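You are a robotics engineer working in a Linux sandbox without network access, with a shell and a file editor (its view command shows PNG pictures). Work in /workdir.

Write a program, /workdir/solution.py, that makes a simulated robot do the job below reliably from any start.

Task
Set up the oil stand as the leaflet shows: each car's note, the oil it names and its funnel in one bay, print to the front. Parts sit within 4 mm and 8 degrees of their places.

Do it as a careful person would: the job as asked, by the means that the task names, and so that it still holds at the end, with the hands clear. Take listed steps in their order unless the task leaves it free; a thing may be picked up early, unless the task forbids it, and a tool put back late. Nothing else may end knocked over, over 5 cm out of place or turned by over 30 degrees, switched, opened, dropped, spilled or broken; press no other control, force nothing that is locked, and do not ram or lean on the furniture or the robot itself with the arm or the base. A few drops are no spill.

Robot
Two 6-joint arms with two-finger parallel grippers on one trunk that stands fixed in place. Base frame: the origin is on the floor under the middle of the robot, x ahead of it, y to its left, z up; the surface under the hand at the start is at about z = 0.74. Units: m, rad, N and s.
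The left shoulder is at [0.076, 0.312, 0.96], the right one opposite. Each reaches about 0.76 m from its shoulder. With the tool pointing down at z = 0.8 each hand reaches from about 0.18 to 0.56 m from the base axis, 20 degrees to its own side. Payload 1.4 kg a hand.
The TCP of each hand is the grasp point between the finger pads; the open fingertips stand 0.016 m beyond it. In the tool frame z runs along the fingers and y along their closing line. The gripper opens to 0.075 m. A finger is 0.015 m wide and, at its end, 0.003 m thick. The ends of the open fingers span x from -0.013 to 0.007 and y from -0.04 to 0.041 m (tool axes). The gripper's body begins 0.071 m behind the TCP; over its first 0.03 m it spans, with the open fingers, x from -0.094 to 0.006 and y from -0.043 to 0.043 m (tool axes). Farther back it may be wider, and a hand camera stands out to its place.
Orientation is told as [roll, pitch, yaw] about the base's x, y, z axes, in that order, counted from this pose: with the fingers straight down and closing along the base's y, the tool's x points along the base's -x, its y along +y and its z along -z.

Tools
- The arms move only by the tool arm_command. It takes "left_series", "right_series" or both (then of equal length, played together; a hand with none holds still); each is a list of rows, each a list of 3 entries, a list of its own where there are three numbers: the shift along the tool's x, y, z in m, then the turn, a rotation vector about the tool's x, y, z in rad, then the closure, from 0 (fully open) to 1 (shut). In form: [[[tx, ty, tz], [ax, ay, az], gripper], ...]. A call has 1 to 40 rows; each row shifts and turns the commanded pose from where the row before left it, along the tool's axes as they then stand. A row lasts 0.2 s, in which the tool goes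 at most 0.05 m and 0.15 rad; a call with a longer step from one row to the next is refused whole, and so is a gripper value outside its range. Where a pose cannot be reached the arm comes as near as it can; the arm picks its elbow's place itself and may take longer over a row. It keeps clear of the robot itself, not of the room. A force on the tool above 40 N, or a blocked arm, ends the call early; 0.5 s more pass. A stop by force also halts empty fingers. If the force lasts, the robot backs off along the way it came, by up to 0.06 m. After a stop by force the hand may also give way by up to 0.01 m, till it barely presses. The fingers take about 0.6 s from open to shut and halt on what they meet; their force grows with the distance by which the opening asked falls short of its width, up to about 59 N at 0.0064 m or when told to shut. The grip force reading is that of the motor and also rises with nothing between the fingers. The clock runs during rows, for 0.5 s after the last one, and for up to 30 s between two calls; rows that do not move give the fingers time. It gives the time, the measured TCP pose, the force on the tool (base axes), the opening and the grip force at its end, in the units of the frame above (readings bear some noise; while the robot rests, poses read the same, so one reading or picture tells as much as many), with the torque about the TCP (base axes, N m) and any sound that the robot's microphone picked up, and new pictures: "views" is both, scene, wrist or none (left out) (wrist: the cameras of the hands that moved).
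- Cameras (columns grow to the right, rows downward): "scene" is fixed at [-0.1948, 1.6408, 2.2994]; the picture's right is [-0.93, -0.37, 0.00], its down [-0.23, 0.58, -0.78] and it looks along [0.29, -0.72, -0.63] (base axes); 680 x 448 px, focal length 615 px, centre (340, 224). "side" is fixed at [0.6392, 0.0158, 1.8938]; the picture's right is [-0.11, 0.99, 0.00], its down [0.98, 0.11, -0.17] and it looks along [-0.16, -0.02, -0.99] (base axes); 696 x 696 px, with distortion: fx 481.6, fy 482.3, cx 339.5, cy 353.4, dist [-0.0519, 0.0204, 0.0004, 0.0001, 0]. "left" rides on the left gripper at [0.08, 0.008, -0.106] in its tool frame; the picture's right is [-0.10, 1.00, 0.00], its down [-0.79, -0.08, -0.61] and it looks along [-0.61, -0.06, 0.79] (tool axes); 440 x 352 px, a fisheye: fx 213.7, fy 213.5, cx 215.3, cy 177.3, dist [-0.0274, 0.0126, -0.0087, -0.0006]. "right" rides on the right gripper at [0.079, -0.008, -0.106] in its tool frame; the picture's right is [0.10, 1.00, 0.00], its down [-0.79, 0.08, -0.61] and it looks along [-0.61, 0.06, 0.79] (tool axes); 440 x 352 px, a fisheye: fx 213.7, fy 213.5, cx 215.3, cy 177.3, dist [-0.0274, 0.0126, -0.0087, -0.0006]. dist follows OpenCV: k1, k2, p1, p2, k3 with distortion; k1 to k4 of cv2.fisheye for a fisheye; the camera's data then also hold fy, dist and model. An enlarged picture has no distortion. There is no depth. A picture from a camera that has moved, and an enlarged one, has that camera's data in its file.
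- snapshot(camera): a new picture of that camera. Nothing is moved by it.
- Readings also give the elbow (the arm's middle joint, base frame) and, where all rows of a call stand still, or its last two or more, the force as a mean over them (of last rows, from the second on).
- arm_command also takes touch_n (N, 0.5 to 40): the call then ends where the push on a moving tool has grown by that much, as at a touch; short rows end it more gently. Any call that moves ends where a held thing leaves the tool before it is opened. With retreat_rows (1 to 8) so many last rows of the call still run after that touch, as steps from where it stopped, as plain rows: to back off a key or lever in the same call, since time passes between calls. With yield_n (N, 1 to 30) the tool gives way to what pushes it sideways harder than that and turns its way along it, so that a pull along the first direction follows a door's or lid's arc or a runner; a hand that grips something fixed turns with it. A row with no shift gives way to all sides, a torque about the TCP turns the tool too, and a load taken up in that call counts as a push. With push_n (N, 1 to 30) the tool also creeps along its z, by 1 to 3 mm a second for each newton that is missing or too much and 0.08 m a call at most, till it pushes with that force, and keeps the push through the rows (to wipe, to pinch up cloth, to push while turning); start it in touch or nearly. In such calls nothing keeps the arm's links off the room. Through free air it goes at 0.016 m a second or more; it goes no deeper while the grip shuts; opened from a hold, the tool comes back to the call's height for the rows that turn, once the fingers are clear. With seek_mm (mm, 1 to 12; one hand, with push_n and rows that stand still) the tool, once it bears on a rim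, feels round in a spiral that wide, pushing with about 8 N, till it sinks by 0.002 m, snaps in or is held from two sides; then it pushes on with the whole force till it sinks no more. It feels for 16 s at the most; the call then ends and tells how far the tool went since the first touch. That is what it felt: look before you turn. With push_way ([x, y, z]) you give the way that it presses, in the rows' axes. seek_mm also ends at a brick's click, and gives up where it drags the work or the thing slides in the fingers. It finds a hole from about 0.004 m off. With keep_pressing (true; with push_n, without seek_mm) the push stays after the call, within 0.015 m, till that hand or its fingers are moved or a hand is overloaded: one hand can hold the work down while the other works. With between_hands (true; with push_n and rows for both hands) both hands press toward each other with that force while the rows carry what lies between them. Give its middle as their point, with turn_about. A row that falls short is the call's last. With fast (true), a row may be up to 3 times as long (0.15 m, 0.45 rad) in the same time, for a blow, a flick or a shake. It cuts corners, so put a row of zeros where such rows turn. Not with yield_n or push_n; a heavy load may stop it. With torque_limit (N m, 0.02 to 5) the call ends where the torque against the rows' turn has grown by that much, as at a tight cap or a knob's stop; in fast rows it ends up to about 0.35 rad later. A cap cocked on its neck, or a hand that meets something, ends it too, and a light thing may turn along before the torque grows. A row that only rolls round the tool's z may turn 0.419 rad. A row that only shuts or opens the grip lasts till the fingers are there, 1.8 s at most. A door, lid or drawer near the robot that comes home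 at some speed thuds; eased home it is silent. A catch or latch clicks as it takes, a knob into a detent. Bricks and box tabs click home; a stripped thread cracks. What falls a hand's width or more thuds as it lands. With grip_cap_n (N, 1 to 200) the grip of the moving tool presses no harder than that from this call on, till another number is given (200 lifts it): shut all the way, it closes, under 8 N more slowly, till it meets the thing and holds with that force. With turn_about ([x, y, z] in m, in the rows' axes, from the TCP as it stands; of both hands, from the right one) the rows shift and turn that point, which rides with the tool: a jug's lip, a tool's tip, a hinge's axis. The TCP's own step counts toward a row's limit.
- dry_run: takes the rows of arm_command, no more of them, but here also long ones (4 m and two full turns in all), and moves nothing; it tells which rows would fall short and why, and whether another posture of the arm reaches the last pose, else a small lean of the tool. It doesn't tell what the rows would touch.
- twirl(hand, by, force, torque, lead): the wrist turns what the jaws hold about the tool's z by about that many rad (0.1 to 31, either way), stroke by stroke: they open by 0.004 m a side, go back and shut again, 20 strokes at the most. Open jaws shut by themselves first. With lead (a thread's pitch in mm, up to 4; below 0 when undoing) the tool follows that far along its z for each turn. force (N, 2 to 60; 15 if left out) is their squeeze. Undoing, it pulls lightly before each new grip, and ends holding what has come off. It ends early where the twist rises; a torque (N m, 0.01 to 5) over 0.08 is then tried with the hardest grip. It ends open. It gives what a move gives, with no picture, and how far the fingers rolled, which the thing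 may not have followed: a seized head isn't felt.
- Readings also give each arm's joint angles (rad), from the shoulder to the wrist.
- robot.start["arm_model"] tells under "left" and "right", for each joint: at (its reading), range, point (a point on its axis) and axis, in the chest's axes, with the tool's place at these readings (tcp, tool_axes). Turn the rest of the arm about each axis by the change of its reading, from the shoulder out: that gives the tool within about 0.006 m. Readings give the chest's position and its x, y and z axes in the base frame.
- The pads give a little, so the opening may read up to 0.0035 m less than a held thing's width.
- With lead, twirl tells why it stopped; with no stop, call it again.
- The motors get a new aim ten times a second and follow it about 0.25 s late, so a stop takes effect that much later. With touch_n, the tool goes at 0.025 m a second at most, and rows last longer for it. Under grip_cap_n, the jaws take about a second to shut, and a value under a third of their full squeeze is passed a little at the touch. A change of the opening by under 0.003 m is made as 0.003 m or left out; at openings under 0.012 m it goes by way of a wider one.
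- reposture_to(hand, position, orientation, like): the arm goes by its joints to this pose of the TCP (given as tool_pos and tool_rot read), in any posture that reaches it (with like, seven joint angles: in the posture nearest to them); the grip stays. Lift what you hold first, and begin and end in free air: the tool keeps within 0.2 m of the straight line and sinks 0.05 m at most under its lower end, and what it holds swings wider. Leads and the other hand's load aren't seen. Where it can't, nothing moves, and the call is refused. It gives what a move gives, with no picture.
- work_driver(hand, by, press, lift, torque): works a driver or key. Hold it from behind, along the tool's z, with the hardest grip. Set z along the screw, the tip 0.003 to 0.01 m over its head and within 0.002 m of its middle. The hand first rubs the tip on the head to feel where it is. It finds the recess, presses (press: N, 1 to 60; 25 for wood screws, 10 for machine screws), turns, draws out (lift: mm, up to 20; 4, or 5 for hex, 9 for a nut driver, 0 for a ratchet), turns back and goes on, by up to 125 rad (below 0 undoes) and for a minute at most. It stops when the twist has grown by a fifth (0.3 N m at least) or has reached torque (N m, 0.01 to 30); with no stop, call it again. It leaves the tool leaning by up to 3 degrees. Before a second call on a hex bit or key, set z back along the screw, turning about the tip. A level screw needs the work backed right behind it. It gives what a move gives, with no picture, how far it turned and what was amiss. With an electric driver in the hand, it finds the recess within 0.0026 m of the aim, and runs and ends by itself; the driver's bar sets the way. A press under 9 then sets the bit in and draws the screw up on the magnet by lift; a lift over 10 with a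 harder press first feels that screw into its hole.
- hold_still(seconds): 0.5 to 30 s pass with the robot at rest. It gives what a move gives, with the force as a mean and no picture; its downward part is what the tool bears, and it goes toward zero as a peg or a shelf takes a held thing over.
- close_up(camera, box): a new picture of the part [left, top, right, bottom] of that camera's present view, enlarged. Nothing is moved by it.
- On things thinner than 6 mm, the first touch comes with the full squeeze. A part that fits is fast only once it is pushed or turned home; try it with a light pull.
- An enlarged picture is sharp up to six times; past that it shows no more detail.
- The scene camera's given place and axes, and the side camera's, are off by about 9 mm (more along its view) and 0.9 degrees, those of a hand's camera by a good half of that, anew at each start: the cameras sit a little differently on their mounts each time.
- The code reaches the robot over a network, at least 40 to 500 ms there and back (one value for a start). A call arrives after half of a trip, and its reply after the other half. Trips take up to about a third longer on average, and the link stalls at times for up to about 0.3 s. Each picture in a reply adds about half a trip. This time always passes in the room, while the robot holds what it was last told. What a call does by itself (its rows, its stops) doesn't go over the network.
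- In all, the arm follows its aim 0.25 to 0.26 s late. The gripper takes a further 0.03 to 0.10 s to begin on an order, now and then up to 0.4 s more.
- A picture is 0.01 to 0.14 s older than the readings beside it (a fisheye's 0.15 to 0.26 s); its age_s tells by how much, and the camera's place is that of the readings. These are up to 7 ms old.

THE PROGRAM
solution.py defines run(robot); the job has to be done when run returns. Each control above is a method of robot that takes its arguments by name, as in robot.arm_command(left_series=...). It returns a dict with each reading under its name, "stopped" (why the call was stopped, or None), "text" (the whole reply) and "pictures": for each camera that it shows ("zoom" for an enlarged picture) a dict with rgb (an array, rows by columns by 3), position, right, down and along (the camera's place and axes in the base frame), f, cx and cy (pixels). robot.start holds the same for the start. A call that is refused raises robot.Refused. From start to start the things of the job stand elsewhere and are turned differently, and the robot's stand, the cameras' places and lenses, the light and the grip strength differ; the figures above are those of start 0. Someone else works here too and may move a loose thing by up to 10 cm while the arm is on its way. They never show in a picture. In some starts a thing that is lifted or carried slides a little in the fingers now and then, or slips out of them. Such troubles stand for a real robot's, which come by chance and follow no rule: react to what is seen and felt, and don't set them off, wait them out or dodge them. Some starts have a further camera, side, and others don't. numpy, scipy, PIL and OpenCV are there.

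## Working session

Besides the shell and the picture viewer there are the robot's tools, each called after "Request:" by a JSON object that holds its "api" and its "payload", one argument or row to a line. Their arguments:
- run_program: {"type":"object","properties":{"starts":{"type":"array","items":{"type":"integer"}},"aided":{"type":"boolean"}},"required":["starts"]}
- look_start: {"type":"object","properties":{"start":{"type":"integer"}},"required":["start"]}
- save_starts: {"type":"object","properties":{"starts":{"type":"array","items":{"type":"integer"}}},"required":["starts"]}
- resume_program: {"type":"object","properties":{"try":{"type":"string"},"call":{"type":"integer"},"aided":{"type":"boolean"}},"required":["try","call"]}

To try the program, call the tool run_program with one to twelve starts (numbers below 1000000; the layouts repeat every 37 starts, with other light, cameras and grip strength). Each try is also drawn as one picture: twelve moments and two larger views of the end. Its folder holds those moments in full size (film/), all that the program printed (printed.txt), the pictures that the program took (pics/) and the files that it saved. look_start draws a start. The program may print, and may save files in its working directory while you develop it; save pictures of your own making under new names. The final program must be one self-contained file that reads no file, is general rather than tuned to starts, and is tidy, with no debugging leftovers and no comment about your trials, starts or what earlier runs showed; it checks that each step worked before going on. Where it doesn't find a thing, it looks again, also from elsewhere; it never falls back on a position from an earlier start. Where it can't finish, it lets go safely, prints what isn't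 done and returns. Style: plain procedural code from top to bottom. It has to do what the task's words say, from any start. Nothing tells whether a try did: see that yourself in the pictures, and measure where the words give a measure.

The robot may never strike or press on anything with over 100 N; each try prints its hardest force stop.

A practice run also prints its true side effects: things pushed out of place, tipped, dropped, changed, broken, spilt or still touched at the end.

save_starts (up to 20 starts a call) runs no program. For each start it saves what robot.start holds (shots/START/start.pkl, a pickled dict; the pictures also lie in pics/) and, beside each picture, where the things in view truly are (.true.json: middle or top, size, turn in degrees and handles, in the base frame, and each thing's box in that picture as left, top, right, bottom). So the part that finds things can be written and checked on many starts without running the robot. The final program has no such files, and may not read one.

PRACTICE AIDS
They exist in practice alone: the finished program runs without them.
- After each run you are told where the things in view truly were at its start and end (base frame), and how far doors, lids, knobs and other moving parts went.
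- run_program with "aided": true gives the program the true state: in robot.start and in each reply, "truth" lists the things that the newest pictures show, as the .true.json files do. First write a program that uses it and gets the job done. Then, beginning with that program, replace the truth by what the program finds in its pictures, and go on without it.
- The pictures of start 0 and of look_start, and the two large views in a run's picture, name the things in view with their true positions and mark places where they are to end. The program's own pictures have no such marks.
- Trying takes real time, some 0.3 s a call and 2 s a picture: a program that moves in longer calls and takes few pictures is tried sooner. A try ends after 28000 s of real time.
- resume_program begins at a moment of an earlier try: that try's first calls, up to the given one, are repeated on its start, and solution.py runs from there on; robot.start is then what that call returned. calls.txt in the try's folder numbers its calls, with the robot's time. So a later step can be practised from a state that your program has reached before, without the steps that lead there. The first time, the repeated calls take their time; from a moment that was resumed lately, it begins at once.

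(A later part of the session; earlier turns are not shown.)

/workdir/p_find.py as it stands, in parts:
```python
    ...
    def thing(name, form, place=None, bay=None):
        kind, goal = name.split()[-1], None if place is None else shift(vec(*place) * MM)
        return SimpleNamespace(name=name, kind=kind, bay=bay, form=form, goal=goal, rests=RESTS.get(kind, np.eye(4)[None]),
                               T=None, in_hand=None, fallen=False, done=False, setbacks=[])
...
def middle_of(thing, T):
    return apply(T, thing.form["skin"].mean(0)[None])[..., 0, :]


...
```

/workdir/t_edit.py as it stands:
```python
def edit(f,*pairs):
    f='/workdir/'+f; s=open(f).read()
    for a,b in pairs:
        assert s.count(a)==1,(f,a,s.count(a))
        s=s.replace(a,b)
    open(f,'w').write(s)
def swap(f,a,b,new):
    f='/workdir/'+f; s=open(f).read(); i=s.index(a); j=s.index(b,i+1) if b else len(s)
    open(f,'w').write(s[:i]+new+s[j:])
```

```bash
cd /workdir; for s in 302 69; do echo == $s; ./pr 044_start$s 'PLAN|SETB|MOVED|Error' | head -40; grep STOP runs/044_start$s/printed.txt | cut -c1-200; done
```

```text
== 302
PLAN drops {'grey bottle': [22], 'blue bottle': [24], 'green bottle': [15]}
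PLAN call 29 drip tray set w2 cost 1.5 left yaw -90 lean 25 y 29 to [49.5 0 11.7 0 -3 0.]
PLAN call 53 grey bottle stop w30 cost 4.1 left yaw -60 lean 48 y -6 to [-145 -105 0 0 0 0.]
SETBACK call 64 the held thing left the tool
PLAN call 78 grey bottle stop w30 cost 4.0 right yaw -0 lean 40 y 0 to [-145 -105 0 0 0 0.]
PLAN call 99 funnel rail set w40 cost 1.5 left yaw -90 lean 45 y 19 to [49.5 0 108.9 0 -4 0.]
PLAN call 128 orange funnel set w56 cost 2.3 right yaw 100 lean 85 y 12 to [49.5 78 33 0 0 -60.]
PLAN call 165 orange funnel twist w56 cost 0.8 left yaw 45 lean 55 y 6 to [49.5 78 33 0 0 0.]
PLAN call 183 blue funnel set w56 cost 2.7 right yaw 120 lean 85 y 10 to [49.5 0 33 0 0 -60.]
PLAN call 211 blue funnel twist w56 cost 0.6 right yaw 65 lean 55 y 8 to [49.5 0 33 0 0 0.]
PLAN call 228 green funnel set w56 cost 3.5 right yaw 60 lean 90 y 10 to [49.5 -78 33 0 0 0.]
PLAN call 257 green funnel twist w56 cost 0.3 right yaw 45 lean 40 y 4 to [49.5 -78 33 0 0 0.]
PLAN call 281 orange funnel twist w56 cost 0.2 left yaw -45 lean 35 y -4 to [49.5 78 33 0 0 0.]
PLAN call 304 grey bottle set w30 cost 0.4 left yaw -20 lean 24 y -1 to [-10.5 78 10.4 0 0 0.]
PLAN call 329 blue bottle stop w30 cost 3.7 left yaw -130 lean 40 y -4 to [-190 -15 0 0 0 30.]
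SETBACK call 341 the held thing left the tool
PLAN call 356 blue bottle set w30 cost 2.8 left yaw -30 lean 32 y -2 to [-10.5 0 10.4 0 0 0.]
MOVED 363 small grey oil bottle [-9.5 79 83.] -89.0 at 362 -> [-8.5 77 120.] -89.0 1
SETBACK call 363 no free way for the left arm
MOVED 365 small grey oil bottle [-7.5 77 122.] -89.0 at 364 -> [-8.5 77 143.] -89.0 1
SETBACK call 365 no free way for the left arm
MOVED 366 small grey oil bottle [-8.5 77 143.] -89.0 at 365 -> [-7.5 77 167.] -89.0 1
SETBACK call 366 no free way for the left arm
MOVED 367 small grey oil bottle [-7.5 77 167.] -89.0 at 366 -> [-6.5 77 190.] -89.0 1
MOVED 368 small grey oil bottle [-6.5 77 190.] -89.0 at 367 -> [82.5 205 93.] -60.0 1
MOVED 372 small grey oil bottle [82.5 206 92.] -60.0 at 371 -> [82.5 209 75.] -60.0 1
MOVED 375 small grey oil bottle [85.5 209 79.] -60.0 at 374 -> [83.5 211 75.] -60.0 1
MOVED 379 small grey oil bottle [83.5 209 78.] -60.0 at 378 -> [85.5 209 73.] -60.0 1
PLAN call 405 blue bottle set w30 cost 2.9 left yaw 10 lean 40 y 1 to [-10.5 0 10.4 0 0 0.]
SETBACK call 408 the blue bottle is not where it was
SETBACK call 430 the blue bottle is not to be found
SETBACK call 450 the blue bottle is not to be found
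SETBACK call 471 the blue bottle is not to be found
PLAN call 471 blue bottle set w30 cost 3.2 left yaw 30 lean 48 y 3 to [-10.5 0 10.4 0 0 0.]
SETBACK call 478 the fingers missed the blue bottle
SETBACK call 505 the blue bottle is not to be found
SETBACK call 528 the blue bottle is not to be found
SETBACK call 548 the blue bottle is not to be found
PLAN call 548 blue bottle set w30 cost 3.2 right yaw 30 lean 64 y 4 to [-10.5 0 10.4 0 0 0.]
SETBACK call 552 the blue bottle is not where it was
   STOP forced drop call 64 grey bottle from [ 23.9 -34.5 142.5] width 0.0
   STOP forced drop call 341 blue bottle from [-64.5 185.5 178.1] width 0.0
== 69
PLAN drops {'grey bottle': [34], 'blue bottle': [15], 'green bottle': [32]}
PLAN call 29 drip tray set w2 cost 2.3 left yaw -90 lean 25 y 19 to [49.5 0 11.7 0 -3 0.]
PLAN call 54 blue bottle stop w30 cost 4.1 left yaw 10 lean 56 y 1 to [-145 75 0 0 0 0.]
SETBACK call 65 the held thing left the tool
PLAN call 76 blue bottle stop w30 cost 4.6 left yaw -20 lean 48 y -2 to [-145 75 0 0 0 0.]
PLAN call 100 funnel rail set w40 cost 2.8 left yaw -90 lean 40 y 9 to [49.4 0 109.4 0 -8 0.]
PLAN call 130 orange funnel set w56 cost 2.2 right yaw 105 lean 90 y 12 to [49.5 78 33 0 0 -60.]
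PLAN call 155 orange funnel twist w56 cost 0.9 left yaw 45 lean 55 y 6 to [49.5 78 33 0 0 0.]
PLAN call 177 green bottle stop w30 cost 3.9 right yaw 50 lean 48 y 5 to [-190 -15 0 0 0 30.]
MOVED 187 small blue funnel [94.5 -232 20.] 33.0 at 186 -> [158.5 -204 14.] 45.0 81
SETBACK call 188 the held thing left the tool
PLAN call 201 green bottle stop w30 cost 7.6 right yaw -165 lean -90 y 2 to [-228 50.8 21 46.7 80.9 -46.7]
MOVED 208 small green oil bottle [80.5 -323 21.] -167.0 at 207 -> [83.5 -320 21.] -169.0 90
SETBACK call 209 no free way for the right arm
PLAN call 246 green bottle stop w58 cost 4.8 right yaw 180 lean -75 y -0 to [-228 5.8 21 46.7 80.9 -46.7]
PLAN call 274 green bottle stop w30 cost 4.2 right yaw 180 lean -60 y -0 to [-190 -15 0 0 0 120.]
PLAN call 304 blue funnel set w56 cost 2.7 right yaw 115 lean 85 y 11 to [49.5 0 33 0 0 -60.]
SETBACK call 308 the blue funnel is not where it was
PLAN call 323 blue funnel set w56 cost inf left yaw 45 lean -75 y -9 to [49.5 0 33 -0 -0 -150.]
SETBACK call 338 the blue funnel could not be set
PLAN call 338 blue funnel set w56 cost inf left yaw 45 lean -75 y -9 to [49.5 0 33 -0 -0 -150.]
SETBACK call 356 the blue funnel could not be set
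PLAN call 356 blue funnel set w56 cost inf left yaw 45 lean -75 y -9 to [49.5 0 33 -0 -0 -150.]
SETBACK call 366 the blue funnel could not be set
   STOP forced drop call 65 blue bottle from [120.2   3.6 151.7] width 0.0
   STOP forced drop call 188 green bottle from [  43.  -272.5  173.4] width 0.0
```

```bash
cd /workdir; for s in 14 2; do echo == $s; ./pr 044_start$s 'PLAN|SETB|MOVED|Error' | cut -c1-150| head -40; grep STOP runs/044_start$s/printed.txt | cut -c1-200; done
```

```text
== 14
PLAN drops {'grey bottle': [30], 'blue bottle': [18], 'green bottle': [29]}
PLAN call 29 drip tray set w2 cost 1.6 right yaw 90 lean 25 y -29 to [49.5 0 11.7 0 -3 0.]
PLAN call 50 grey bottle stop w30 cost 4.3 right yaw 90 lean 40 y 5 to [-145 -105 0 0 0 0.]
MOVED 61 funnel rail [-205.5 33 6.] -100.0 at 60 -> [-223.5 37 6.] -106.0 0
SETBACK call 62 the held thing left the tool
PLAN call 84 blue bottle stop w30 cost 4.1 left yaw -0 lean 40 y 0 to [-145 -150 0 0 0 -30.]
SETBACK call 94 the held thing left the tool
PLAN call 108 blue bottle stop w30 cost 4.2 right yaw -30 lean -45 y 3 to [-145 -150 0 0 0 -60.]
PLAN call 133 grey bottle stop w58 cost 5.8 right yaw 180 lean -90 y -0 to [-235 -271 21 -69.3 69.3 69.3]
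PLAN call 166 grey bottle stop w30 cost 4.6 left yaw 180 lean -45 y -0 to [-145 210 0 -0 -0 -90.]
PLAN call 191 funnel rail set w40 cost 0.7 right yaw 90 lean 40 y -9 to [49.5 0 108.9 0 -4 0.]
SETBACK call 195 the funnel rail is not where it was
PLAN call 199 funnel rail set w40 cost 1.2 right yaw 90 lean 35 y 11 to [49.5 0 108.9 0 -4 0.]
PLAN call 223 orange funnel set w56 cost 2.4 right yaw 105 lean 85 y 11 to [49.5 78 33 0 0 -60.]
PLAN call 250 orange funnel twist w56 cost 0.4 right yaw 65 lean 45 y 6 to [49.5 78 33 0 0 0.]
PLAN call 269 green bottle stop w30 cost 3.6 right yaw 10 lean 32 y 1 to [-190 -15 0 0 0 0.]
SETBACK call 280 the held thing left the tool
PLAN call 289 blue funnel set w56 cost 1.6 right yaw 110 lean 60 y 9 to [49.5 0 33 0 0 -30.]
PLAN call 319 blue funnel twist w56 cost 0.2 right yaw 45 lean 35 y 4 to [49.5 0 33 0 0 0.]
PLAN call 337 green bottle stop w30 cost 3.6 right yaw 50 lean 16 y 2 to [-190 -15 0 0 0 0.]
PLAN call 367 green funnel set w56 cost 1.6 right yaw -90 lean -70 y 12 to [49.5 -78 33 0 0 0.]
PLAN call 403 grey bottle set w30 cost 0.4 left yaw -30 lean 24 y -2 to [-10.5 78 10.4 0 0 0.]
PLAN call 432 blue bottle set w30 cost 0.4 right yaw 30 lean 24 y 2 to [-10.5 0 10.4 0 0 0.]
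PLAN call 456 green bottle set w30 cost 0.5 right yaw 50 lean 32 y 3 to [-10.5 -78 10.4 0 0 0.]
PLAN call 484 orange note set w2 cost 0.7 left yaw -90 lean 30 y 9 to [-60.5 78 10.4 0 -6.5 0.]
PLAN call 510 blue note set w2 cost 0.8 left yaw -90 lean 30 y 9 to [-60.5 0 10.4 0 -6.5 0.]
PLAN call 548 green note set w2 cost 0.9 left yaw -90 lean 30 y -1 to [-60.5 -78 10.4 0 -6.5 0.]
SETBACK call 559 the right arm ended early: out of reach
   STOP forced drop call 62 grey bottle from [-66.9 -23.  133.1] width 0.0
   STOP forced drop call 94 blue bottle from [ 64.9 -10.7 154.1] width 0.0
   STOP forced drop call 280 green bottle from [  17.5 -199.9  122.4] width 0.0
== 2
PLAN drops {'grey bottle': [36], 'blue bottle': [17], 'green bottle': [13]}
PLAN call 29 drip tray set w2 cost 1.5 left yaw -90 lean 25 y 29 to [49.5 0 11.7 0 -3 0.]
PLAN call 57 grey bottle stop w30 cost 4.0 right yaw -60 lean 48 y -6 to [-145 75 0 0 0 60.]
SETBACK call 67 the held thing left the tool
PLAN call 84 grey bottle stop w30 cost 4.1 left yaw -165 lean -45 y 2 to [-145 75 0 -0 -0 -120.]
PLAN call 116 blue bottle stop w30 cost 4.2 left yaw -10 lean 48 y -1 to [-235 120 0 -0 -0 -90.]
SETBACK call 126 the held thing left the tool
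PLAN call 140 blue bottle stop w30 cost 4.5 left yaw 30 lean -60 y -4 to [-190 165 0 0 0 60.]
PLAN call 173 funnel rail set w40 cost 1.1 right yaw 90 lean 45 y -19 to [49.5 0 108.9 0 -4 0.]
PLAN call 199 orange funnel set w56 cost 2.2 right yaw 105 lean 90 y 12 to [49.5 78 33 0 0 -60.]
PLAN call 227 orange funnel twist w56 cost 0.5 right yaw 70 lean 55 y 8 to [49.5 78 33 0 0 0.]
PLAN call 254 orange funnel twist w56 cost 0.2 left yaw -45 lean 30 y -3 to [49.5 78 33 0 0 0.]
PLAN call 269 blue funnel set w56 cost 2.1 right yaw 115 lean 75 y 10 to [49.5 0 33 0 0 -60.]
PLAN call 295 blue funnel twist w56 cost 0.4 right yaw 70 lean 45 y 7 to [49.5 0 33 0 0 0.]
PLAN call 312 green funnel set w56 cost 1.7 right yaw -90 lean -70 y 12 to [49.5 -78 33 0 0 0.]
PLAN call 369 grey bottle set w30 cost 0.5 left yaw 20 lean 32 y 1 to [-10.5 78 10.4 0 0 0.]
PLAN call 396 blue bottle set w30 cost 0.4 right yaw 20 lean 32 y 1 to [-10.5 0 10.4 0 0 0.]
PLAN call 423 green bottle set w30 cost 1.0 right yaw -30 lean 64 y -4 to [-10.5 -78 10.4 0 0 0.]
SETBACK call 433 the held thing left the tool
PLAN call 442 green bottle set w30 cost 1.2 right yaw -10 lean 80 y -2 to [-10.5 -78 10.4 0 0 0.]
PLAN call 466 orange note set w2 cost 0.7 left yaw -90 lean 30 y 9 to [-60.5 78 10.4 0 -6.5 0.]
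PLAN call 506 blue note set w2 cost 0.8 left yaw -90 lean 30 y 9 to [-60.5 0 10.4 0 -6.5 0.]
PLAN call 535 green note set w2 cost 0.9 left yaw -90 lean 30 y -1 to [-60.5 -78 10.4 0 -6.5 0.]
   STOP forced drop call 67 grey bottle from [  8.7  18.3 157.2] width 0.0
   STOP forced drop call 126 blue bottle from [ 74.7  -1.3 147.7] width 0.0
   STOP forced drop call 433 green bottle from [ 234.7 -325.2  136.3] width 0.0
```

```bash
cd /workdir; cat p_find.py; ./rng 044_start302 341 363 | cut -c1-190
```

```text
# ---------------------------------------------------------------- finding things

UPRIGHT = ("tray", "rail", "bottle")
SURE, CLEAR = 0.35, 0.45
LYING_FUNNEL = shift(vec(0, 0.1, 0.0044)) @ turn(X, np.pi / 2 - 0.165) @ turn(Z, np.pi)
RACK_SLOTS = shift(dots((-42, 0, 42), [0], [4]) * MM)
ABOUT_FACE = turn(Z, (0, np.pi))

# The ways in which a thing can rest on the bench, the usual one first.
RESTS = {
    "funnel": LYING_FUNNEL @ turn(Z, np.radians(range(0, 360, 15))),
    "bottle": np.concatenate([[np.eye(4)], shift(0.021 * Z) @ turn(Y, np.pi / 2) @ ABOUT_FACE,
                              shift(0.029 * Z) @ turn(X, np.pi / 2) @ ABOUT_FACE]),
    "note": shift(vec(-24, 0, 1) * MM) @ turn(Y, np.pi / 2) @ ABOUT_FACE,
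}


def new_things():
    """The parts in the leaflet's order with their places, and then the other loose things."""
    def thing(name, form, place=None, bay=None):
        kind, goal = name.split()[-1], None if place is None else shift(vec(*place) * MM)
        return SimpleNamespace(name=name, kind=kind, bay=bay, form=form, goal=goal, rests=RESTS.get(kind, np.eye(4)[None]),
                               T=None, in_hand=None, fallen=False, done=False, setbacks=[])
    things = [thing("drip tray", tray_shape(), (RAIL_X, 0, PLATE)), thing("funnel rail", rail_shape(), (RAIL_X, 0, POST_TOP))]
    things += [thing(f"{c} funnel", funnel_shape(c), (RAIL_X, y, 33), c) for c, y in BAY.items()]
    things += [thing(f"{body} bottle", bottle_shape(body, c), (POCKET_X, y, PLATE), c)
               for body, (c, y) in zip(("grey", "blue", "green"), BAY.items())]
    things += [thing(f"{c} note", note_shape(c.replace("orange", "vivid")), (SLOT_X, y, PLATE), c) for c, y in BAY.items()]
    things += [thing("note rack", rack_shape()), thing("red bottle", bottle_shape("red", "red"), bay="orange")]
    return {t.name: t for t in things}


def on_bench(points, margin=0.0):
    x, y = points[..., 0], points[..., 1]
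    inside = np.minimum.reduce([x + 0.285, 0.325 - y, (0.46 + x - y) * 0.707, y + 0.42, 0.4 - x])
    return (inside > margin) & ((x < 0.2 - margin) | (np.abs(y + 0.01) > 0.21 + margin))


def bench_grid(pitch, height=0.0):
    points = dots(np.arange(-0.28, 0.33, pitch), np.arange(-0.42, 0.33, pitch), [height])
    return points[on_bench(points)]


def middle_of(thing, T):
    return apply(T, thing.form["skin"].mean(0)[None])[..., 0, :]


def lowest(thing, T):
    return apply(T, thing.form["skin"])[:, 2].min()


def fitted(job, thing, pics, T, spread, about):
    """A thing's fit near T with its match, which tells how well edges and colours agree."""
    others = scenery(job, thing)
    if len(pics) > 3 and (thing.fallen or thing.kind == "note"):
        pics = sorted(pics, key=lambda pic: -likeness([pic], thing.form["marks"], T[None], others[1:])[0])[:3]
    found = fit(pics, thing.form, T, spread, about, others)
    colours = likeness(pics, thing.form["marks"], found.T[None], others[1:], 0.5)[0]
    found.match = found.met * min(found.count / 30, 1) * np.clip(colours / 0.6, 0, 1)
    return found


def refine(job, thing, pics, T, slide=0.004, swing=0.06):
    """Fit a thing that rests on something level."""
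    return fitted(job, thing, pics, T, vec(slide, slide, 1e-4, 1e-3, 1e-3, swing), shift(middle_of(thing, T)))


def search(job, thing, pics):
    """The best fit of a thing that rests on the bench in its usual way."""
    tints, rest, spots, fits = thing.form["marks"], thing.rests[0], bench_grid(0.008), []
    spots = spots[gaps(scenery(job, thing)[1:], np.insert(spots + 0.005 * Z, 3, 0, axis=1)) > 0]
    core = tints[np.argsort(np.linalg.norm(apply(rest, tints[:, :3])[:, :2], axis=1) + (tints[:, 4] < 0))[:8]]
    near = spots[np.argsort(-likeness(pics, core, shift(spots) @ rest))[:220]]
    poses = (shift(near)[:, None] @ turn(Z, np.arange(0, 2 * np.pi, np.pi / 15)) @ rest).reshape(-1, 4, 4)
    score = likeness(pics, tints[::len(tints) // 40 + 1], poses)
    for _ in range(3):
        T = poses[score.argmax()]
        score[np.linalg.norm(middle_of(thing, poses) - middle_of(thing, T), axis=1) < 0.03] = -1
        T = home_in(pics, tints, T, vec(0.007, 0.007, 0, 0, 0, 0.2), shift(middle_of(thing, T)), 120)
        fits.append(refine(job, thing, pics, T, 0.006, 0.3))
        if fits[-1].match > 0.45:
            break
    best = max(fits, key=lambda found: found.match)
    if thing.kind == "bottle":
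        best = max((refine(job, thing, pics, best.T @ turn(Z, k * np.pi / 3), 0.004, 0.4) for k in range(6)),
                   key=lambda found: found.met + 0.03 * np.clip(print_votes(job, thing, pics, found.T), -2, 2))
    return best


def without_likes(job, thing, pics):
    """The pictures without the other things that bear this one's colour."""
    alike = [t for t in job.things.values() if t.bay and t.bay == thing.bay and t is not thing and t.T is not None]
    return [blot(pic, [apply(t.T, t.form["skin"]) for t in alike]) for pic in pics]


def likely_poses(job, thing, pics):
    """Poses of any slant near the thing's last place, the best first, that rest on something and agree with the colours seen."""
    tints, hull = thing.form["marks"], thing.form["skin"][ConvexHull(thing.form["skin"]).vertices[::2]]
    pitch, size, count, bodies = 0.005, vec(72, 72, 40).astype(int), 20000, scenery(job, thing)
    corner = middle_of(thing, thing.T) * (1, 1, 0) - pitch * size * (0.5, 0.5, 0) + 0.001 * Z
    spots = corner + pitch * dots(*map(range, size))
    tones, layer = np.unique(tints[:, 3], return_inverse=True)
    votes = evidence(without_likes(job, thing, pics), spots.reshape(-1, size[2], 3), tones, bodies[1:])
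    filled = gaps(bodies, np.insert(spots, 3, 0, axis=1)).reshape(size) < 0
    ledges = ~filled & np.insert(filled[..., :-1], 0, True, axis=2)
    volume = np.concatenate([votes.reshape(-1, *size), [0.5 * np.exp(-(distance_transform_edt(~ledges) / 3) ** 2)]])
    volume = np.pad(volume, ((0, 0), (1, 1), (1, 1), (1, 1)))

    def lookup(layers, points):
        return volume[(layers, *np.moveaxis(np.clip(np.rint((points - corner) / pitch + 1).astype(int), 0, size + 1), -1, 0))]

    mark = RANDOM.choice(np.flatnonzero(tints[:, 4] > 0), count)
    odds = np.exp(12 * votes).reshape(len(tones), -1)
    picks = np.array([RANDOM.choice(len(spots), count, p=row / row.sum()) for row in odds])[layer[mark], range(count)]
    rests = np.where(RANDOM.random((count, 1, 1)) < 0.3, np.eye(4), thing.rests[RANDOM.integers(len(thing.rests), size=count)])
    slants = spin(RANDOM.normal(size=(count, 3)) * RANDOM.uniform(0, 0.5, (count, 1))) @ pose(rests[:, :3, :3])
    poses = shift(spots[picks]) @ turn(Z, RANDOM.uniform(0, 2 * np.pi, count)) @ slants @ shift(-tints[mark, :3])
    middle = shift(hull.mean(0))
    scale = np.repeat((1, 2 / np.linalg.norm(hull - hull.mean(0), axis=1).max()), 3)
    for width, tries, keep in ((0, 1, 400), (8, 30, 200), (6, 30, 120), (5, 30, 80), (4, 30, 80), (3, 30, 80), (2, 30, 80)):
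        noise = RANDOM.normal(size=(len(poses), tries, 6)) * np.linspace(0, width * MM, tries)[:, None] * scale
        trials = poses[:, None] @ middle @ step(noise) @ inv(middle)
        trials[..., 2, 3] = np.maximum(trials[..., 2, 3], -(trials[..., 2, :3] @ hull.T).min(-1))
        score = lookup(layer, apply(trials, tints[:, :3])) @ tints[:, 4] + lookup(-1, apply(trials, hull)).max(-1)
        best = np.argsort(-score.max(1))[:keep]
        poses = trials[best, score[best].argmax(1)]
    return poses


def can_rest(job, thing, T):
    """Whether a thing at T has something close under it, and is for the most part not inside of anything."""
    below, here, above = gaps(scenery(job, thing), skin_balls(thing, shift(vec(-0.005, 0, 0.012)[:, None] * Z) @ T))
    return ((below < 0) & (above > 0)).any() and (here < -0.002).mean() < 0.35


def search_fallen(job, thing, pics):
    """The best fit of a thing that has come to rest anyhow, near its last place."""
    poses, fits, skin = likely_poses(job, thing, pics), [], thing.form["skin"][::5]
    while len(poses) and len(fits) < 12:
        T = poses[0]
        poses = poses[np.linalg.norm(apply(poses - T, skin), axis=-1).max(1) > 0.012]
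        for U in T @ turn(Z, np.arange(4 if thing.kind == "bottle" and len(fits) < 8 else 1) * np.pi / 2):
            for _ in range(2):
                found = fitted(job, thing, pics, U, vec(0.005, 0.005, 0.005, 0.2, 0.2, 0.2), shift(middle_of(thing, U)))
                U = found.T
            found.match *= 1 if can_rest(job, thing, U) else 0.3
            fits.append(found)
    return max(fits, key=lambda found: found.match * found.count ** 0.3)


def shown_tone(job, thing, pic, points, tone):
    """The tone at those of a thing's points that show in a picture."""
    uv = project(pic, points)[None]
    shown = (sample(pic.free, uv)[0] > 0) & ~blocked(points, pic.T[:3, 3], scenery(job, thing), 0.003)
    return tone_of(pic, sample(pic.rgb, uv)[0, shown], np.array(tone))


def print_votes(job, thing, pics, T):
    """Evidence that a thing's print is where the pose T has it (above zero) or on its other side."""
    patch, votes = thing.form["print"], 0.0
    for pic in pics:
        for sign, face in ((1, T), (-1, T @ turn(Z, np.pi))):
            facing = -unit(pic.T[:3, 3] - apply(face, patch).mean(0)) @ face[:3, 0]
            bare = shown_tone(job, thing, pic, apply(face, patch), thing.form["marks"][0, 3])
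            if facing > 0.25 and len(bare) > 12:
                votes += sign * facing * len(bare) / len(patch) * np.clip(1 - 2.5 * np.median(bare), -1, 1)
    return votes


def survey(job):
    """Pictures of the whole bench, taken by both hands."""
    pics, points = [], bench_grid(0.05, 0.03)
    for arm in job.arms.values():
        rise(job, arm)
    for arm in job.arms.values():
        park(job, other_arm(job, arm))
        pics.append(find_stand(job, arm))
        for _ in range(5):
            pics += look_at(job, arm, points[points[:, 1] * SIDE[arm.hand] > -0.12], pics)
    for pic in pics:
        place_picture(job.arms[pic.hand], pic, best_tool(job.arms[pic.hand], pic))
    return pics


def turned_to_tab(funnel, pics, T):
    """A funnel's pose, turned about its axis to where its colour shows beyond its rim; and how clearly it does.

    Glare can hide the tab, so the way that it last pointed has the benefit of the doubt."""
    cones = [apply(T, np.vstack([hoop(*section, 4) for section in pair]) * MM) for pair in zip(FUNNEL, FUNNEL[1:])]
    poses = T @ turn(Z, np.radians(np.arange(0, 360, 1.5)))
    points, weights, score = apply(poses, TAB), np.where(np.abs(TAB[:, 0]) < 0.006, 1 / 15, -1 / 20), 0
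    for pic in pics:
        uv, view = project(pic, points), pic.T[:3, 3] - points.mean((0, 1))
        tone = np.clip(tone_of(pic, sample(pic.rgb, uv), funnel.form["marks"][0, 3]), 0, 1)
        size = min(0.2 * abs(view @ T[:3, 2]) / (view @ view), 1)
        score += size * (tone * sample(blot(pic, cones, 1).free, uv)) @ weights
    score = sum(np.roll(score, k) for k in range(-3, 4)) / 7 * (points[:, :, 2].min(1) > 0)
    k = (score + (0 if funnel.T is None or funnel.fallen else 0.3 * (apart(poses, funnel.T)[1] < 0.3))).argmax()
    return poses[k], score[k]


def in_stand(thing, T):
    return np.all(np.abs(middle_of(thing, T)[:2]) < (0.085, 0.135))


def first_good(thing, fits):
    """The best of some fits, which are tried until one is good. The first has the benefit of the doubt."""
    best, merit = None, -1
    for found in fits:
        score = found.met ** 2 * found.match * (1.5 if best is None else 1)
        if score > merit:
            best, merit = found, score
        fair = best.met > 0.5 and best.count > 30 and best.match > 0
        if best.met > 0.75 and best.match > SURE or thing.kind == "note" and fair:
            break
    return best


def slot_fit(job, note, pics):
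    """The fit of a note that stands in its own slot, where it leans one way or the other."""
    spread = vec(0.0008, 0.001, 0.0008, 0.008, 0.015, 0.008)
    return max((fitted(job, note, pics, note.goal @ turn(Y, lean), spread, note.goal) for lean in (-0.1, 0.1)),
               key=lambda found: found.match * found.met)


def measure(job, thing, pics, T):
    """Fit a thing that is at rest near T."""
    about, spread, others = shift(middle_of(thing, T)), vec(0.004, 0.004, 1e-4, 1e-3, 1e-3, 0.06), scenery(job, thing)[1:]
    if thing.fallen or in_stand(thing, T):
        spread = vec(0.003, 0.003, 0.003, 0.04, 0.04, 0.06)
    guesses = (home_in(pics, thing.form["marks"], T, k * spread, about, others=others) if k else T for k in (0, 1, 4))
    found = first_good(thing, (fitted(job, thing, pics, guess, spread, about) for guess in guesses))
    if thing.kind == "note" and in_stand(thing, found.T) and apart(found.T, thing.goal)[1] < 0.5:
        seated = slot_fit(job, thing, pics)
        return seated if seated.met > 0.8 * found.met and seated.match > 0.7 * found.match else found
    return found


def fits_in_hand(job, thing, pics, tool, hold):
    """Fits of a held thing: first as it sat in the fingers, then as if it had slid down or turned in them."""
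    def pinched(found):
        pads = carried(tool, dots([0], [0], np.linspace(-0.02, FINGER_TIP, 13), [0.004]))
        found.match *= gaps([(found.T, thing.form["solids"])], pads).min() < 0
        return found

    if hold.by_tips:
        tips, spread = tool @ shift(FINGER_TIP * Z), vec(0.002, 0.0004, 0.002, 0.02, 0.08, 0.02)
        poses = tips @ turn(Y, np.linspace(-0.3, 0.3, 5)) @ inv(tips) @ thing.T
        yield max((pinched(fitted(job, thing, pics, T, spread, tips)) for T in poses),
                  key=lambda found: found.match - 0.15 * apart(found.T, thing.T)[1])
        return
    yield fitted(job, thing, pics, thing.T, vec(0.0015, 0.0004, 0.0015, 0.015, 0.04, 0.015), tool)
    spread, others = vec(0.004, 0.0006, 0.004, 0.02, 0.07, 0.02), scenery(job, thing)[1:]
    loose = spread * vec(1, 1, 1, 3.5, 1, 3.5) if thing.kind in ("bottle", "funnel") else spread
    for drop, widening in ((0, 0), (0.004, 1), (0.008, 3), (0.012, 1), (0.02, 1))[:3 if thing.kind == "note" else 5]:
        about, T = shift(-drop * Z) @ [tool, thing.T]
        T = home_in(pics, thing.form["marks"], T, widening * spread, about, others=others) if widening else T
        yield pinched(fitted(job, thing, pics, fitted(job, thing, pics, T, loose, about).T, loose, about))


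def seats_for(job, thing):
    """The places that are made for a thing."""
    slots = job.things["note rack"].T @ RACK_SLOTS if thing.kind == "note" else []
    return [] if thing.goal is None else [thing.goal, *slots]


def seat_fits(job, thing, pics):
    fits = [refine(job, thing, pics, T, 0.002, 0.02) for T in seats_for(job, thing)]
    return fits + [slot_fit(job, thing, pics)] if thing.kind == "note" else fits


def righted(job, note, pics, T):
    """Of the four poses in which a note fills the room that it has at T, the one whose print is seen best.

    Where that does not tell, it is the one that is turned the least from the last."""
    middle = shift(0.024 * Z)
    poses = T @ middle @ spin(np.pi * np.eye(4)[:, :3]) @ inv(middle)
    fits = [fitted(job, note, pics, U, vec(0.002, 0.003, 0.003, 0.02, 0.02, 0.02), U @ middle) for U in poses]
    return max(fits, key=lambda found: (found.met - 0.3) * found.count - 2 * apart(found.T, note.T)[1]).T


def facing(job, thing, pics, T):
    """A pose like T in which the thing's tab or print is on the side where it shows; and how clearly it does.

    Of the two like poses of a thing that has neither, it is the one nearer to its pose in the stand."""
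    if thing.kind == "funnel":
        return turned_to_tab(thing, without_likes(job, thing, pics), T)
    if thing.kind == "note" and thing.fallen:
        T = righted(job, thing, pics, T)
        return T, abs(print_votes(job, thing, pics, T)) + 0.15
    if "print" in thing.form:
        votes = print_votes(job, thing, pics, T)
        return (T @ turn(Z, np.pi), -votes) if votes < -0.2 else (T, votes)
    return T @ turn(Z, np.pi * (T[0, 0] < 0)), 1.0


def has_stayed(thing, T):
    return thing.T is not None and np.linalg.norm(middle_of(thing, T) - middle_of(thing, thing.T)) < 0.004


def best_fit(job, thing, pics, anyhow):
    """A thing's fit where it was, or else at a usual rest or, if that is asked for, lying anyhow."""
    fits = [] if thing.T is None else [measure(job, thing, pics, thing.T)]
    if fits and fits[0].match > SURE and (has_stayed(thing, fits[0].T) or not anyhow):
        return fits[0]
    fits += seat_fits(job, thing, pics) + ([] if thing.kind == "note" else [search(job, thing, pics)])
    best = max(fits, key=lambda found: found.match * (1.3 if has_stayed(thing, found.T) else 1))
    if anyhow and thing.T is not None and len(pics) > 1:
        found = search_fallen(job, thing, pics)
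        if found.match > best.match * (1.5 if has_stayed(thing, best.T) else 1.05):
            best, thing.fallen = found, thing.fallen or found.match > SURE
    return best


def find(job, thing, pics):
    """Find a thing in these pictures and, as long as that is not sure, in new ones from other sides."""
    pics = list(pics)
    for looks in range(9):
        found = best_fit(job, thing, pics, thing.fallen or looks > 2)
        note("find", thing, found)
        job.searching, toward = found.match < SURE - 0.01 * looks, 0 * Z
        if found.match > SURE / 2:
            points, stayed = apply(found.T, thing.form["skin"][::5]), has_stayed(thing, found.T)
            views = (0 if stayed else 1) + (1 if thing.fallen else 0) - 0.15 * looks
            sure = not job.searching and sum(in_view(pic, pic.T, points).mean() for pic in pics) >= views
            T, clear = facing(job, thing, pics, found.T)
            if thing.kind == "funnel":
                points, toward = apply(found.T, hoop(*disc(142, 38)) * MM), found.T[:3, 2]
            if sure and (clear > CLEAR - 0.05 * looks or stayed and thing.kind != "funnel" and not thing.fallen):
                T = measure(job, thing, pics, T).T if thing.kind == "funnel" or thing.fallen else T
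                thing.T = T if thing.kind == "funnel" else shift(-min(lowest(thing, T), 0) * Z) @ T
                return
        else:
            points = bench_grid(0.04, 0.03)
            if thing.T is not None and looks < 6:
                points = points[np.argsort(np.linalg.norm(points - middle_of(thing, thing.T), axis=1))[:16 + 6 * looks]]
        side = points[:, 1].mean() - job.trunk[1, 3] + (0.1 if looks % 2 else -0.1)
        pics += look_at(job, job.arms["left" if side > 0 else "right"], points, pics, thing, toward)
    raise Setback(f"the {thing.name} is not to be found")


def find_all(job):
    pics, things = insist(survey, job), job.things
    loose = [t for kind in ("bottle", "funnel", "rack", "rail", "tray") for t in things.values() if t.kind == kind]
    for thing in loose:
        found = search(job, thing, pics)
        thing.T = facing(job, thing, pics, found.T)[0] if found.match > SURE / 2 else None
    for thing in loose:
        if thing.T is not None or thing.name != "red bottle":
            find(job, thing, pics)
    for thing in things.values():
        if thing.kind == "note":
            found = max(seat_fits(job, thing, pics), key=lambda f: f.match)
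            thing.T = facing(job, thing, pics, found.T)[0]
            if found.match < SURE / 3:
                find(job, thing, pics)
    job.pics = pics
SETBACK call 341 the held thing left the tool
346 1004 find blue bottle m 0.02/0.12/194 at [-79.8 -196.9 73.] r [0 -0 -41.8] true [-194.5 543 -719.] yaw -15 tilt 90
348 1010 find blue bottle m 0.23/0.35/112 at [-0.2 35.5 97.4] r [-57.9 -57.7 -60.6] true [-194.5 543 -719.] yaw -15 tilt 90
350 1025 find blue bottle m 0.18/0.31/149 at [5.3 35.8 94.8] r [5.4 -114.8 -132.3] true [-194.5 543 -719.] yaw -15 tilt 90
353 1045 find blue bottle m 0.18/0.22/149 at [37.2 82.9 91.8] r [98.7 -23.8 -127.5] true [-194.5 543 -719.] yaw -15 tilt 90
356 1068 find blue bottle m 0.58/0.58/92 at [-12.7 80.8 83.] r [-3.1 2.4 -177.8] true [-194.5 543 -719.] yaw -15 tilt 90
PLAN call 356 blue bottle set w30 cost 2.8 left yaw -30 lean 32 y -2 to [-10.5 0 10.4 0 0 0.]
359 1089 pre-grasp blue bottle m 0.40/0.40/132 at [-11.6 79.8 85.4] r [0.7 0.4 1.2] true [-194.5 543 -719.] yaw -15 tilt 90
362 1094 gripped blue bottle miss [1 0 0.9] [0 0 -0.] w 29.2 F [-1.1 -0.3 0.4] g 50
MOVED 363 small grey oil bottle [-9.5 79 83.] -89.0 at 362 -> [-8.5 77 120.] -89.0 1
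SETBACK call 363 no free way for the left arm
```

```bash
cd /workdir; cat > t4e.py <<'E'
from t_edit import *
edit('p_find.py',('''def fitted(job, thing, pics, T, spread, about):
''','''def is_taken(job, thing, T):
    """Whether a bottle at T would be where another one is known to be."""
    twins = [t for t in job.things.values() if t.kind == thing.kind == "bottle" and t is not thing and t.T is not None]
    return any(np.linalg.norm(middle_of(t, t.T) - middle_of(thing, T)) < 0.025 for t in twins)


def fitted(job, thing, pics, T, spread, about):
'''),('''    found.match = found.met * min(found.count / 30, 1) * np.clip(colours / 0.6, 0, 1)
''','''    found.match = found.met * min(found.count / 30, 1) * np.clip(colours / 0.6, 0, 1) * (not is_taken(job, thing, found.T))
'''))
E
python t4e.py; ./fin; mkdir -p bak4; cp p_*.py p_head.txt solution.py bak4/; md5sum solution.py; wc -l solution.py; awk 'length>135' solution.py | wc -l; grep -n "print(" solution.py; head -30 solution.py; cat t15.py | head -30
```

```text
2be46be3075ae69edc89ea19da3147b2  solution.py
2095 solution.py
0
922:            print(setback)
1072:        print(setback)
2003:            print(setback)
2041:            print(setback)
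2088:        print(setback)
2093:            print(f"Not done: the {arm.hand} hand is not clear: {setback}")
2095:    print("Not done: " + ", ".join(missing) if missing else "The oil stand is set up.")
"""Set up the oil stand: drip tray, funnel rail, three funnels, three bottles and three notes, in the leaflet's order.

The hands' cameras find each thing by laying its shape on their pictures, and the stand in those pictures tells where
the hands truly are. Every part is looked at before it is gripped, in the fingers and after it is let go; a part that
is not in its place then is found anew and moved again.
"""
from types import SimpleNamespace

import cv2
import numpy as np
from scipy.ndimage import distance_transform_edt
from scipy.sparse.csgraph import dijkstra
from scipy.spatial import ConvexHull
from scipy.spatial.transform import Rotation

RANDOM = np.random.default_rng(1)


def altered(record, **changes):
    """A copy of a record with some of its fields changed."""
    return SimpleNamespace(**{**vars(record), **changes})


# ---------------------------------------------------------------- poses

X, Y, Z = np.eye(3)
DOWN = np.diag([-1.0, 1.0, -1.0])


def vec(*values):
d=sys.argv[1]; ns=[int(x) for x in sys.argv[2:]]
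ims=[]
for tag,nm,T,T0,pic,poses,tr in load(d):
    if pic.n not in ns: continue
    job=scene(poses); t=job.things[nm]
    im=draw(pic,[(t.form,T0,(255,0,255)),(t.form,T,(0,255,255))],others=scenery(job,t),scale=1.5)
    ims.append(label(im,f'{pic.n} {tag} {tr}'))
sheet(ims,3)
```

Request:
{"api": "run_program", "payload": {
  "starts": [411,523,640,752,864],
  "aided": false
}}

```text
start 411: the program ran to its end; ended at 1160 s after 421 calls; force stops 0; side effects: none; picture: runs/045_start411/film.png
truly, at the start (base frame, m): drip tray middle [0.339, -0.018, 0.749], turned -82.0 degrees; funnel rail middle [0.236, 0.02, 0.746], turned 91.0 degrees; orange oil note middle [0.46, 0.215, 0.768], turned -90.0 degrees; small grey oil bottle middle [0.338, 0.228, 0.813], turned 37.0 degrees; small orange funnel middle [0.495, -0.232, 0.76], turned 33.0 degrees; blue oil note middle [0.418, 0.215, 0.768], turned -90.0 degrees; small blue oil bottle middle [0.59, 0.258, 0.813], turned -149.0 degrees; small blue funnel middle [0.58, -0.232, 0.76], turned 33.0 degrees; green oil note middle [0.502, 0.215, 0.768], turned -90.0 degrees; small green oil bottle middle [0.606, -0.031, 0.813], turned -152.0 degrees; small green funnel middle [0.4, -0.232, 0.76], turned 147.0 degrees; measuring glass middle [0.27, -0.446, 0.782], turned -90.0 degrees; measuring glass middle [0.335, -0.446, 0.782], turned -90.0 degrees; measuring glass middle [0.27, -0.378, 0.782], turned -90.0 degrees; measuring glass middle [0.335, -0.378, 0.782], turned -90.0 degrees; green flow cup middle [0.409, -0.446, 0.771], turned -90.0 degrees
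truly, at the end (base frame, m): drip tray middle [0.536, -0.001, 0.759], turned -90.0 degrees; funnel rail middle [0.535, 0.0, 0.854], turned 90.0 degrees; orange oil note middle [0.423, 0.078, 0.774], turned -90.0 degrees; small grey oil bottle middle [0.476, 0.077, 0.823], turned -90.0 degrees; small orange funnel middle [0.534, 0.073, 0.845], turned -87.0 degrees; blue oil note middle [0.423, 0.0, 0.774], turned -90.0 degrees; small blue oil bottle middle [0.474, 0.001, 0.823], turned -91.0 degrees; small blue funnel middle [0.535, -0.005, 0.845], turned -90.0 degrees; green oil note middle [0.423, -0.079, 0.774], turned -90.0 degrees; small green oil bottle middle [0.476, -0.078, 0.823], turned -92.0 degrees; small green funnel middle [0.535, -0.083, 0.845], turned -91.0 degrees; measuring glass middle [0.27, -0.446, 0.782], turned -90.0 degrees; measuring glass middle [0.27, -0.378, 0.782], turned -90.0 degrees; measuring glass middle [0.335, -0.446, 0.782], turned -90.0 degrees; measuring glass middle [0.335, -0.378, 0.782], turned -90.0 degrees; dial thermometer middle [0.337, -0.659, 0.791], turned -90.0 degrees
truly, parts that move: spray bottle trigger turns from 0 (shut) to 20 (open) degrees: -0 at the start, -0 to -0 on the way, -0 at the end
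The oil stand is set up.

start 523: the program ran to its end; ended at 1215 s after 419 calls; force stops 0; side effects: none; picture: runs/045_start523/film.png
truly, at the start (base frame, m): drip tray middle [0.35, 0.113, 0.749], turned 93.0 degrees; funnel rail middle [0.261, -0.045, 0.746], turned 95.0 degrees; orange oil note middle [0.46, 0.265, 0.768], turned -90.0 degrees; small grey oil bottle middle [0.345, 0.268, 0.813], turned 44.0 degrees; small orange funnel middle [0.495, -0.182, 0.76], turned 33.0 degrees; blue oil note middle [0.418, 0.265, 0.768], turned -90.0 degrees; small blue oil bottle middle [0.601, 0.171, 0.813], turned -74.0 degrees; small blue funnel middle [0.58, -0.182, 0.76], turned 33.0 degrees; green oil note middle [0.502, 0.265, 0.768], turned -90.0 degrees; small green oil bottle middle [0.722, -0.289, 0.813], turned 111.0 degrees; small green funnel middle [0.4, -0.182, 0.76], turned 147.0 degrees; spray bottle middle [0.559, 0.62, 1.083], turned -70.0 degrees; measuring glass middle [0.27, -0.328, 0.782], turned -90.0 degrees; measuring glass middle [0.335, -0.328, 0.782], turned -90.0 degrees; spray bottle trigger middle [0.546, 0.654, 1.173], turned to -0.0 degrees (shut 0.0, open 20.0); orange flow cup middle [0.409, -0.328, 0.771], turned -90.0 degrees
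truly, at the end (base frame, m): drip tray middle [0.537, 0.051, 0.759], turned 90.0 degrees; funnel rail middle [0.535, 0.05, 0.854], turned 90.0 degrees; orange oil note middle [0.423, 0.128, 0.774], turned -90.0 degrees; small grey oil bottle middle [0.476, 0.127, 0.823], turned -92.0 degrees; small orange funnel middle [0.534, 0.123, 0.845], turned -92.0 degrees; blue oil note middle [0.423, 0.051, 0.774], turned -90.0 degrees; small blue oil bottle middle [0.475, 0.05, 0.823], turned -89.0 degrees; small blue funnel middle [0.535, 0.045, 0.845], turned -88.0 degrees; green oil note middle [0.423, -0.028, 0.774], turned -90.0 degrees; small green oil bottle middle [0.475, -0.029, 0.823], turned -89.0 degrees; small green funnel middle [0.535, -0.033, 0.845], turned -92.0 degrees; measuring glass middle [0.27, -0.396, 0.782], turned -90.0 degrees; dial thermometer middle [0.337, -0.609, 0.791], turned -90.0 degrees; measuring glass middle [0.335, -0.396, 0.782], turned -90.0 degrees; yellow timer middle [0.333, -0.515, 0.766], turned -90.0 degrees; measuring glass middle [0.27, -0.328, 0.782], turned -90.0 degrees
truly, parts that move: spray bottle trigger turns from 0 (shut) to 20 (open) degrees: -0 at the start, -0 to -0 on the way, -0 at the end
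The oil stand is set up.

start 640: the program ran to its end; ended at 1043 s after 387 calls; force stops 0; side effects: none; picture: runs/045_start640/film.png
truly, at the start (base frame, m): drip tray middle [0.404, 0.038, 0.749], turned -79.0 degrees; funnel rail middle [0.305, 0.024, 0.746], turned -85.0 degrees; orange oil note middle [0.51, 0.265, 0.768], turned -90.0 degrees; small grey oil bottle middle [0.625, 0.213, 0.813], turned -95.0 degrees; small orange funnel middle [0.545, -0.182, 0.76], turned 33.0 degrees; blue oil note middle [0.468, 0.265, 0.768], turned -90.0 degrees; small blue oil bottle middle [0.37, 0.242, 0.813], turned -11.0 degrees; small blue funnel middle [0.63, -0.182, 0.76], turned 33.0 degrees; green oil note middle [0.552, 0.265, 0.768], turned -90.0 degrees; small green oil bottle middle [0.81, -0.261, 0.813], turned 71.0 degrees; small green funnel middle [0.45, -0.182, 0.76], turned 147.0 degrees; measuring glass middle [0.32, -0.396, 0.782], turned -90.0 degrees; measuring glass middle [0.385, -0.396, 0.782], turned -90.0 degrees; measuring glass middle [0.32, -0.328, 0.782], turned -90.0 degrees; measuring glass middle [0.385, -0.328, 0.782], turned -90.0 degrees; dial thermometer middle [0.387, -0.609, 0.791], turned -90.0 degrees
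truly, at the end (base frame, m): drip tray middle [0.585, 0.051, 0.759], turned -90.0 degrees; funnel rail middle [0.585, 0.05, 0.854], turned -90.0 degrees; orange oil note middle [0.473, 0.128, 0.774], turned -90.0 degrees; small grey oil bottle middle [0.526, 0.128, 0.823], turned -89.0 degrees; small orange funnel middle [0.584, 0.123, 0.845], turned -87.0 degrees; blue oil note middle [0.473, 0.051, 0.774], turned -90.0 degrees; small blue oil bottle middle [0.525, 0.049, 0.823], turned -89.0 degrees; small blue funnel middle [0.585, 0.046, 0.845], turned -93.0 degrees; green oil note middle [0.473, -0.028, 0.774], turned -90.0 degrees; small green oil bottle middle [0.526, -0.029, 0.823], turned -91.0 degrees; small green funnel middle [0.584, -0.033, 0.845], turned -91.0 degrees; measuring glass middle [0.32, -0.396, 0.782], turned -90.0 degrees; dial thermometer middle [0.387, -0.609, 0.791], turned -90.0 degrees; measuring glass middle [0.32, -0.328, 0.782], turned -90.0 degrees; measuring glass middle [0.385, -0.396, 0.782], turned -90.0 degrees; yellow timer middle [0.383, -0.515, 0.766], turned -90.0 degrees
The oil stand is set up.

start 752: the program ran to its end; ended at 1320 s after 482 calls; force stops 0; side effects: none; picture: runs/045_start752/film.png
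truly, at the start (base frame, m): drip tray middle [0.302, -0.19, 0.749], turned 96.0 degrees; funnel rail middle [0.31, 0.068, 0.746], turned -98.0 degrees; orange oil note middle [0.51, 0.215, 0.768], turned -90.0 degrees; small grey oil bottle middle [0.637, 0.205, 0.813], turned 76.0 degrees; small orange funnel middle [0.545, -0.232, 0.76], turned 33.0 degrees; blue oil note middle [0.468, 0.215, 0.768], turned -90.0 degrees; small blue oil bottle middle [0.657, 0.077, 0.813], turned -120.0 degrees; small blue funnel middle [0.63, -0.232, 0.76], turned 33.0 degrees; green oil note middle [0.552, 0.215, 0.768], turned -90.0 degrees; small green oil bottle middle [0.784, -0.274, 0.813], turned 136.0 degrees; small green funnel middle [0.45, -0.232, 0.76], turned 147.0 degrees; measuring glass middle [0.32, -0.446, 0.782], turned -90.0 degrees; measuring glass middle [0.32, -0.378, 0.782], turned -90.0 degrees; measuring glass middle [0.385, -0.446, 0.782], turned -90.0 degrees; measuring glass middle [0.385, -0.378, 0.782], turned -90.0 degrees; yellow timer middle [0.383, -0.565, 0.766], turned -90.0 degrees
truly, at the end (base frame, m): drip tray middle [0.586, 0.001, 0.759], turned 90.0 degrees; funnel rail middle [0.585, 0.0, 0.854], turned -90.0 degrees; orange oil note middle [0.473, 0.078, 0.774], turned -90.0 degrees; small grey oil bottle middle [0.526, 0.078, 0.823], turned -89.0 degrees; small orange funnel middle [0.585, 0.073, 0.845], turned -92.0 degrees; blue oil note middle [0.473, 0.0, 0.774], turned -90.0 degrees; small blue oil bottle middle [0.525, 0.001, 0.823], turned -91.0 degrees; small blue funnel middle [0.585, -0.006, 0.845], turned -89.0 degrees; green oil note middle [0.473, -0.078, 0.774], turned -90.0 degrees; small green oil bottle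 middle [0.524, -0.077, 0.823], turned -91.0 degrees; small green funnel middle [0.585, -0.083, 0.845], turned -88.0 degrees; measuring glass middle [0.32, -0.446, 0.782], turned -90.0 degrees; measuring glass middle [0.32, -0.378, 0.782], turned -90.0 degrees; measuring glass middle [0.385, -0.446, 0.782], turned -90.0 degrees; measuring glass middle [0.385, -0.378, 0.782], turned -90.0 degrees; yellow timer middle [0.383, -0.565, 0.766], turned -90.0 degrees
The oil stand is set up.

start 864: the program ran to its end; ended at 1164 s after 446 calls; force stops 0; side effects: none; picture: runs/045_start864/film.png
truly, at the start (base frame, m): drip tray middle [0.308, 0.164, 0.749], turned -81.0 degrees; funnel rail middle [0.229, 0.106, 0.746], turned -91.0 degrees; orange oil note middle [0.41, 0.265, 0.768], turned -90.0 degrees; small grey oil bottle middle [0.557, 0.041, 0.813], turned -160.0 degrees; small orange funnel middle [0.445, -0.182, 0.76], turned 33.0 degrees; blue oil note middle [0.368, 0.265, 0.768], turned -90.0 degrees; small blue oil bottle middle [0.554, 0.198, 0.813], turned 172.0 degrees; small blue funnel middle [0.53, -0.182, 0.76], turned 33.0 degrees; green oil note middle [0.452, 0.265, 0.768], turned -90.0 degrees; small green oil bottle middle [0.633, -0.262, 0.813], turned -117.0 degrees; small green funnel middle [0.35, -0.182, 0.76], turned 147.0 degrees; measuring glass middle [0.285, -0.396, 0.782], turned -90.0 degrees; measuring glass middle [0.22, -0.396, 0.782], turned -90.0 degrees; green flow cup middle [0.359, -0.396, 0.771], turned -90.0 degrees; measuring glass middle [0.285, -0.328, 0.782], turned -90.0 degrees; dial thermometer middle [0.287, -0.609, 0.791], turned -90.0 degrees
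truly, at the end (base frame, m): drip tray middle [0.486, 0.05, 0.759], turned -90.0 degrees; funnel rail middle [0.485, 0.05, 0.854], turned -90.0 degrees; orange oil note middle [0.373, 0.128, 0.774], turned -90.0 degrees; small grey oil bottle middle [0.424, 0.127, 0.823], turned -89.0 degrees; small orange funnel middle [0.485, 0.123, 0.845], turned -89.0 degrees; blue oil note middle [0.373, 0.05, 0.774], turned -90.0 degrees; small blue oil bottle middle [0.424, 0.049, 0.823], turned -90.0 degrees; small blue funnel middle [0.485, 0.045, 0.845], turned -89.0 degrees; green oil note middle [0.373, -0.029, 0.774], turned -90.0 degrees; small green oil bottle middle [0.425, -0.028, 0.823], turned -92.0 degrees; small green funnel middle [0.485, -0.033, 0.845], turned -89.0 degrees; dial thermometer middle [0.287, -0.609, 0.791], turned -90.0 degrees; measuring glass middle [0.22, -0.396, 0.782], turned -90.0 degrees; yellow timer middle [0.283, -0.515, 0.766], turned -90.0 degrees; measuring glass middle [0.285, -0.396, 0.782], turned -90.0 degrees; measuring glass middle [0.22, -0.328, 0.782], turned -90.0 degrees
truly, parts that move: spray bottle trigger turns from 0 (shut) to 20 (open) degrees: -0 at the start, -0 to -0 on the way, -0 at the end
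The oil stand is set up.
```

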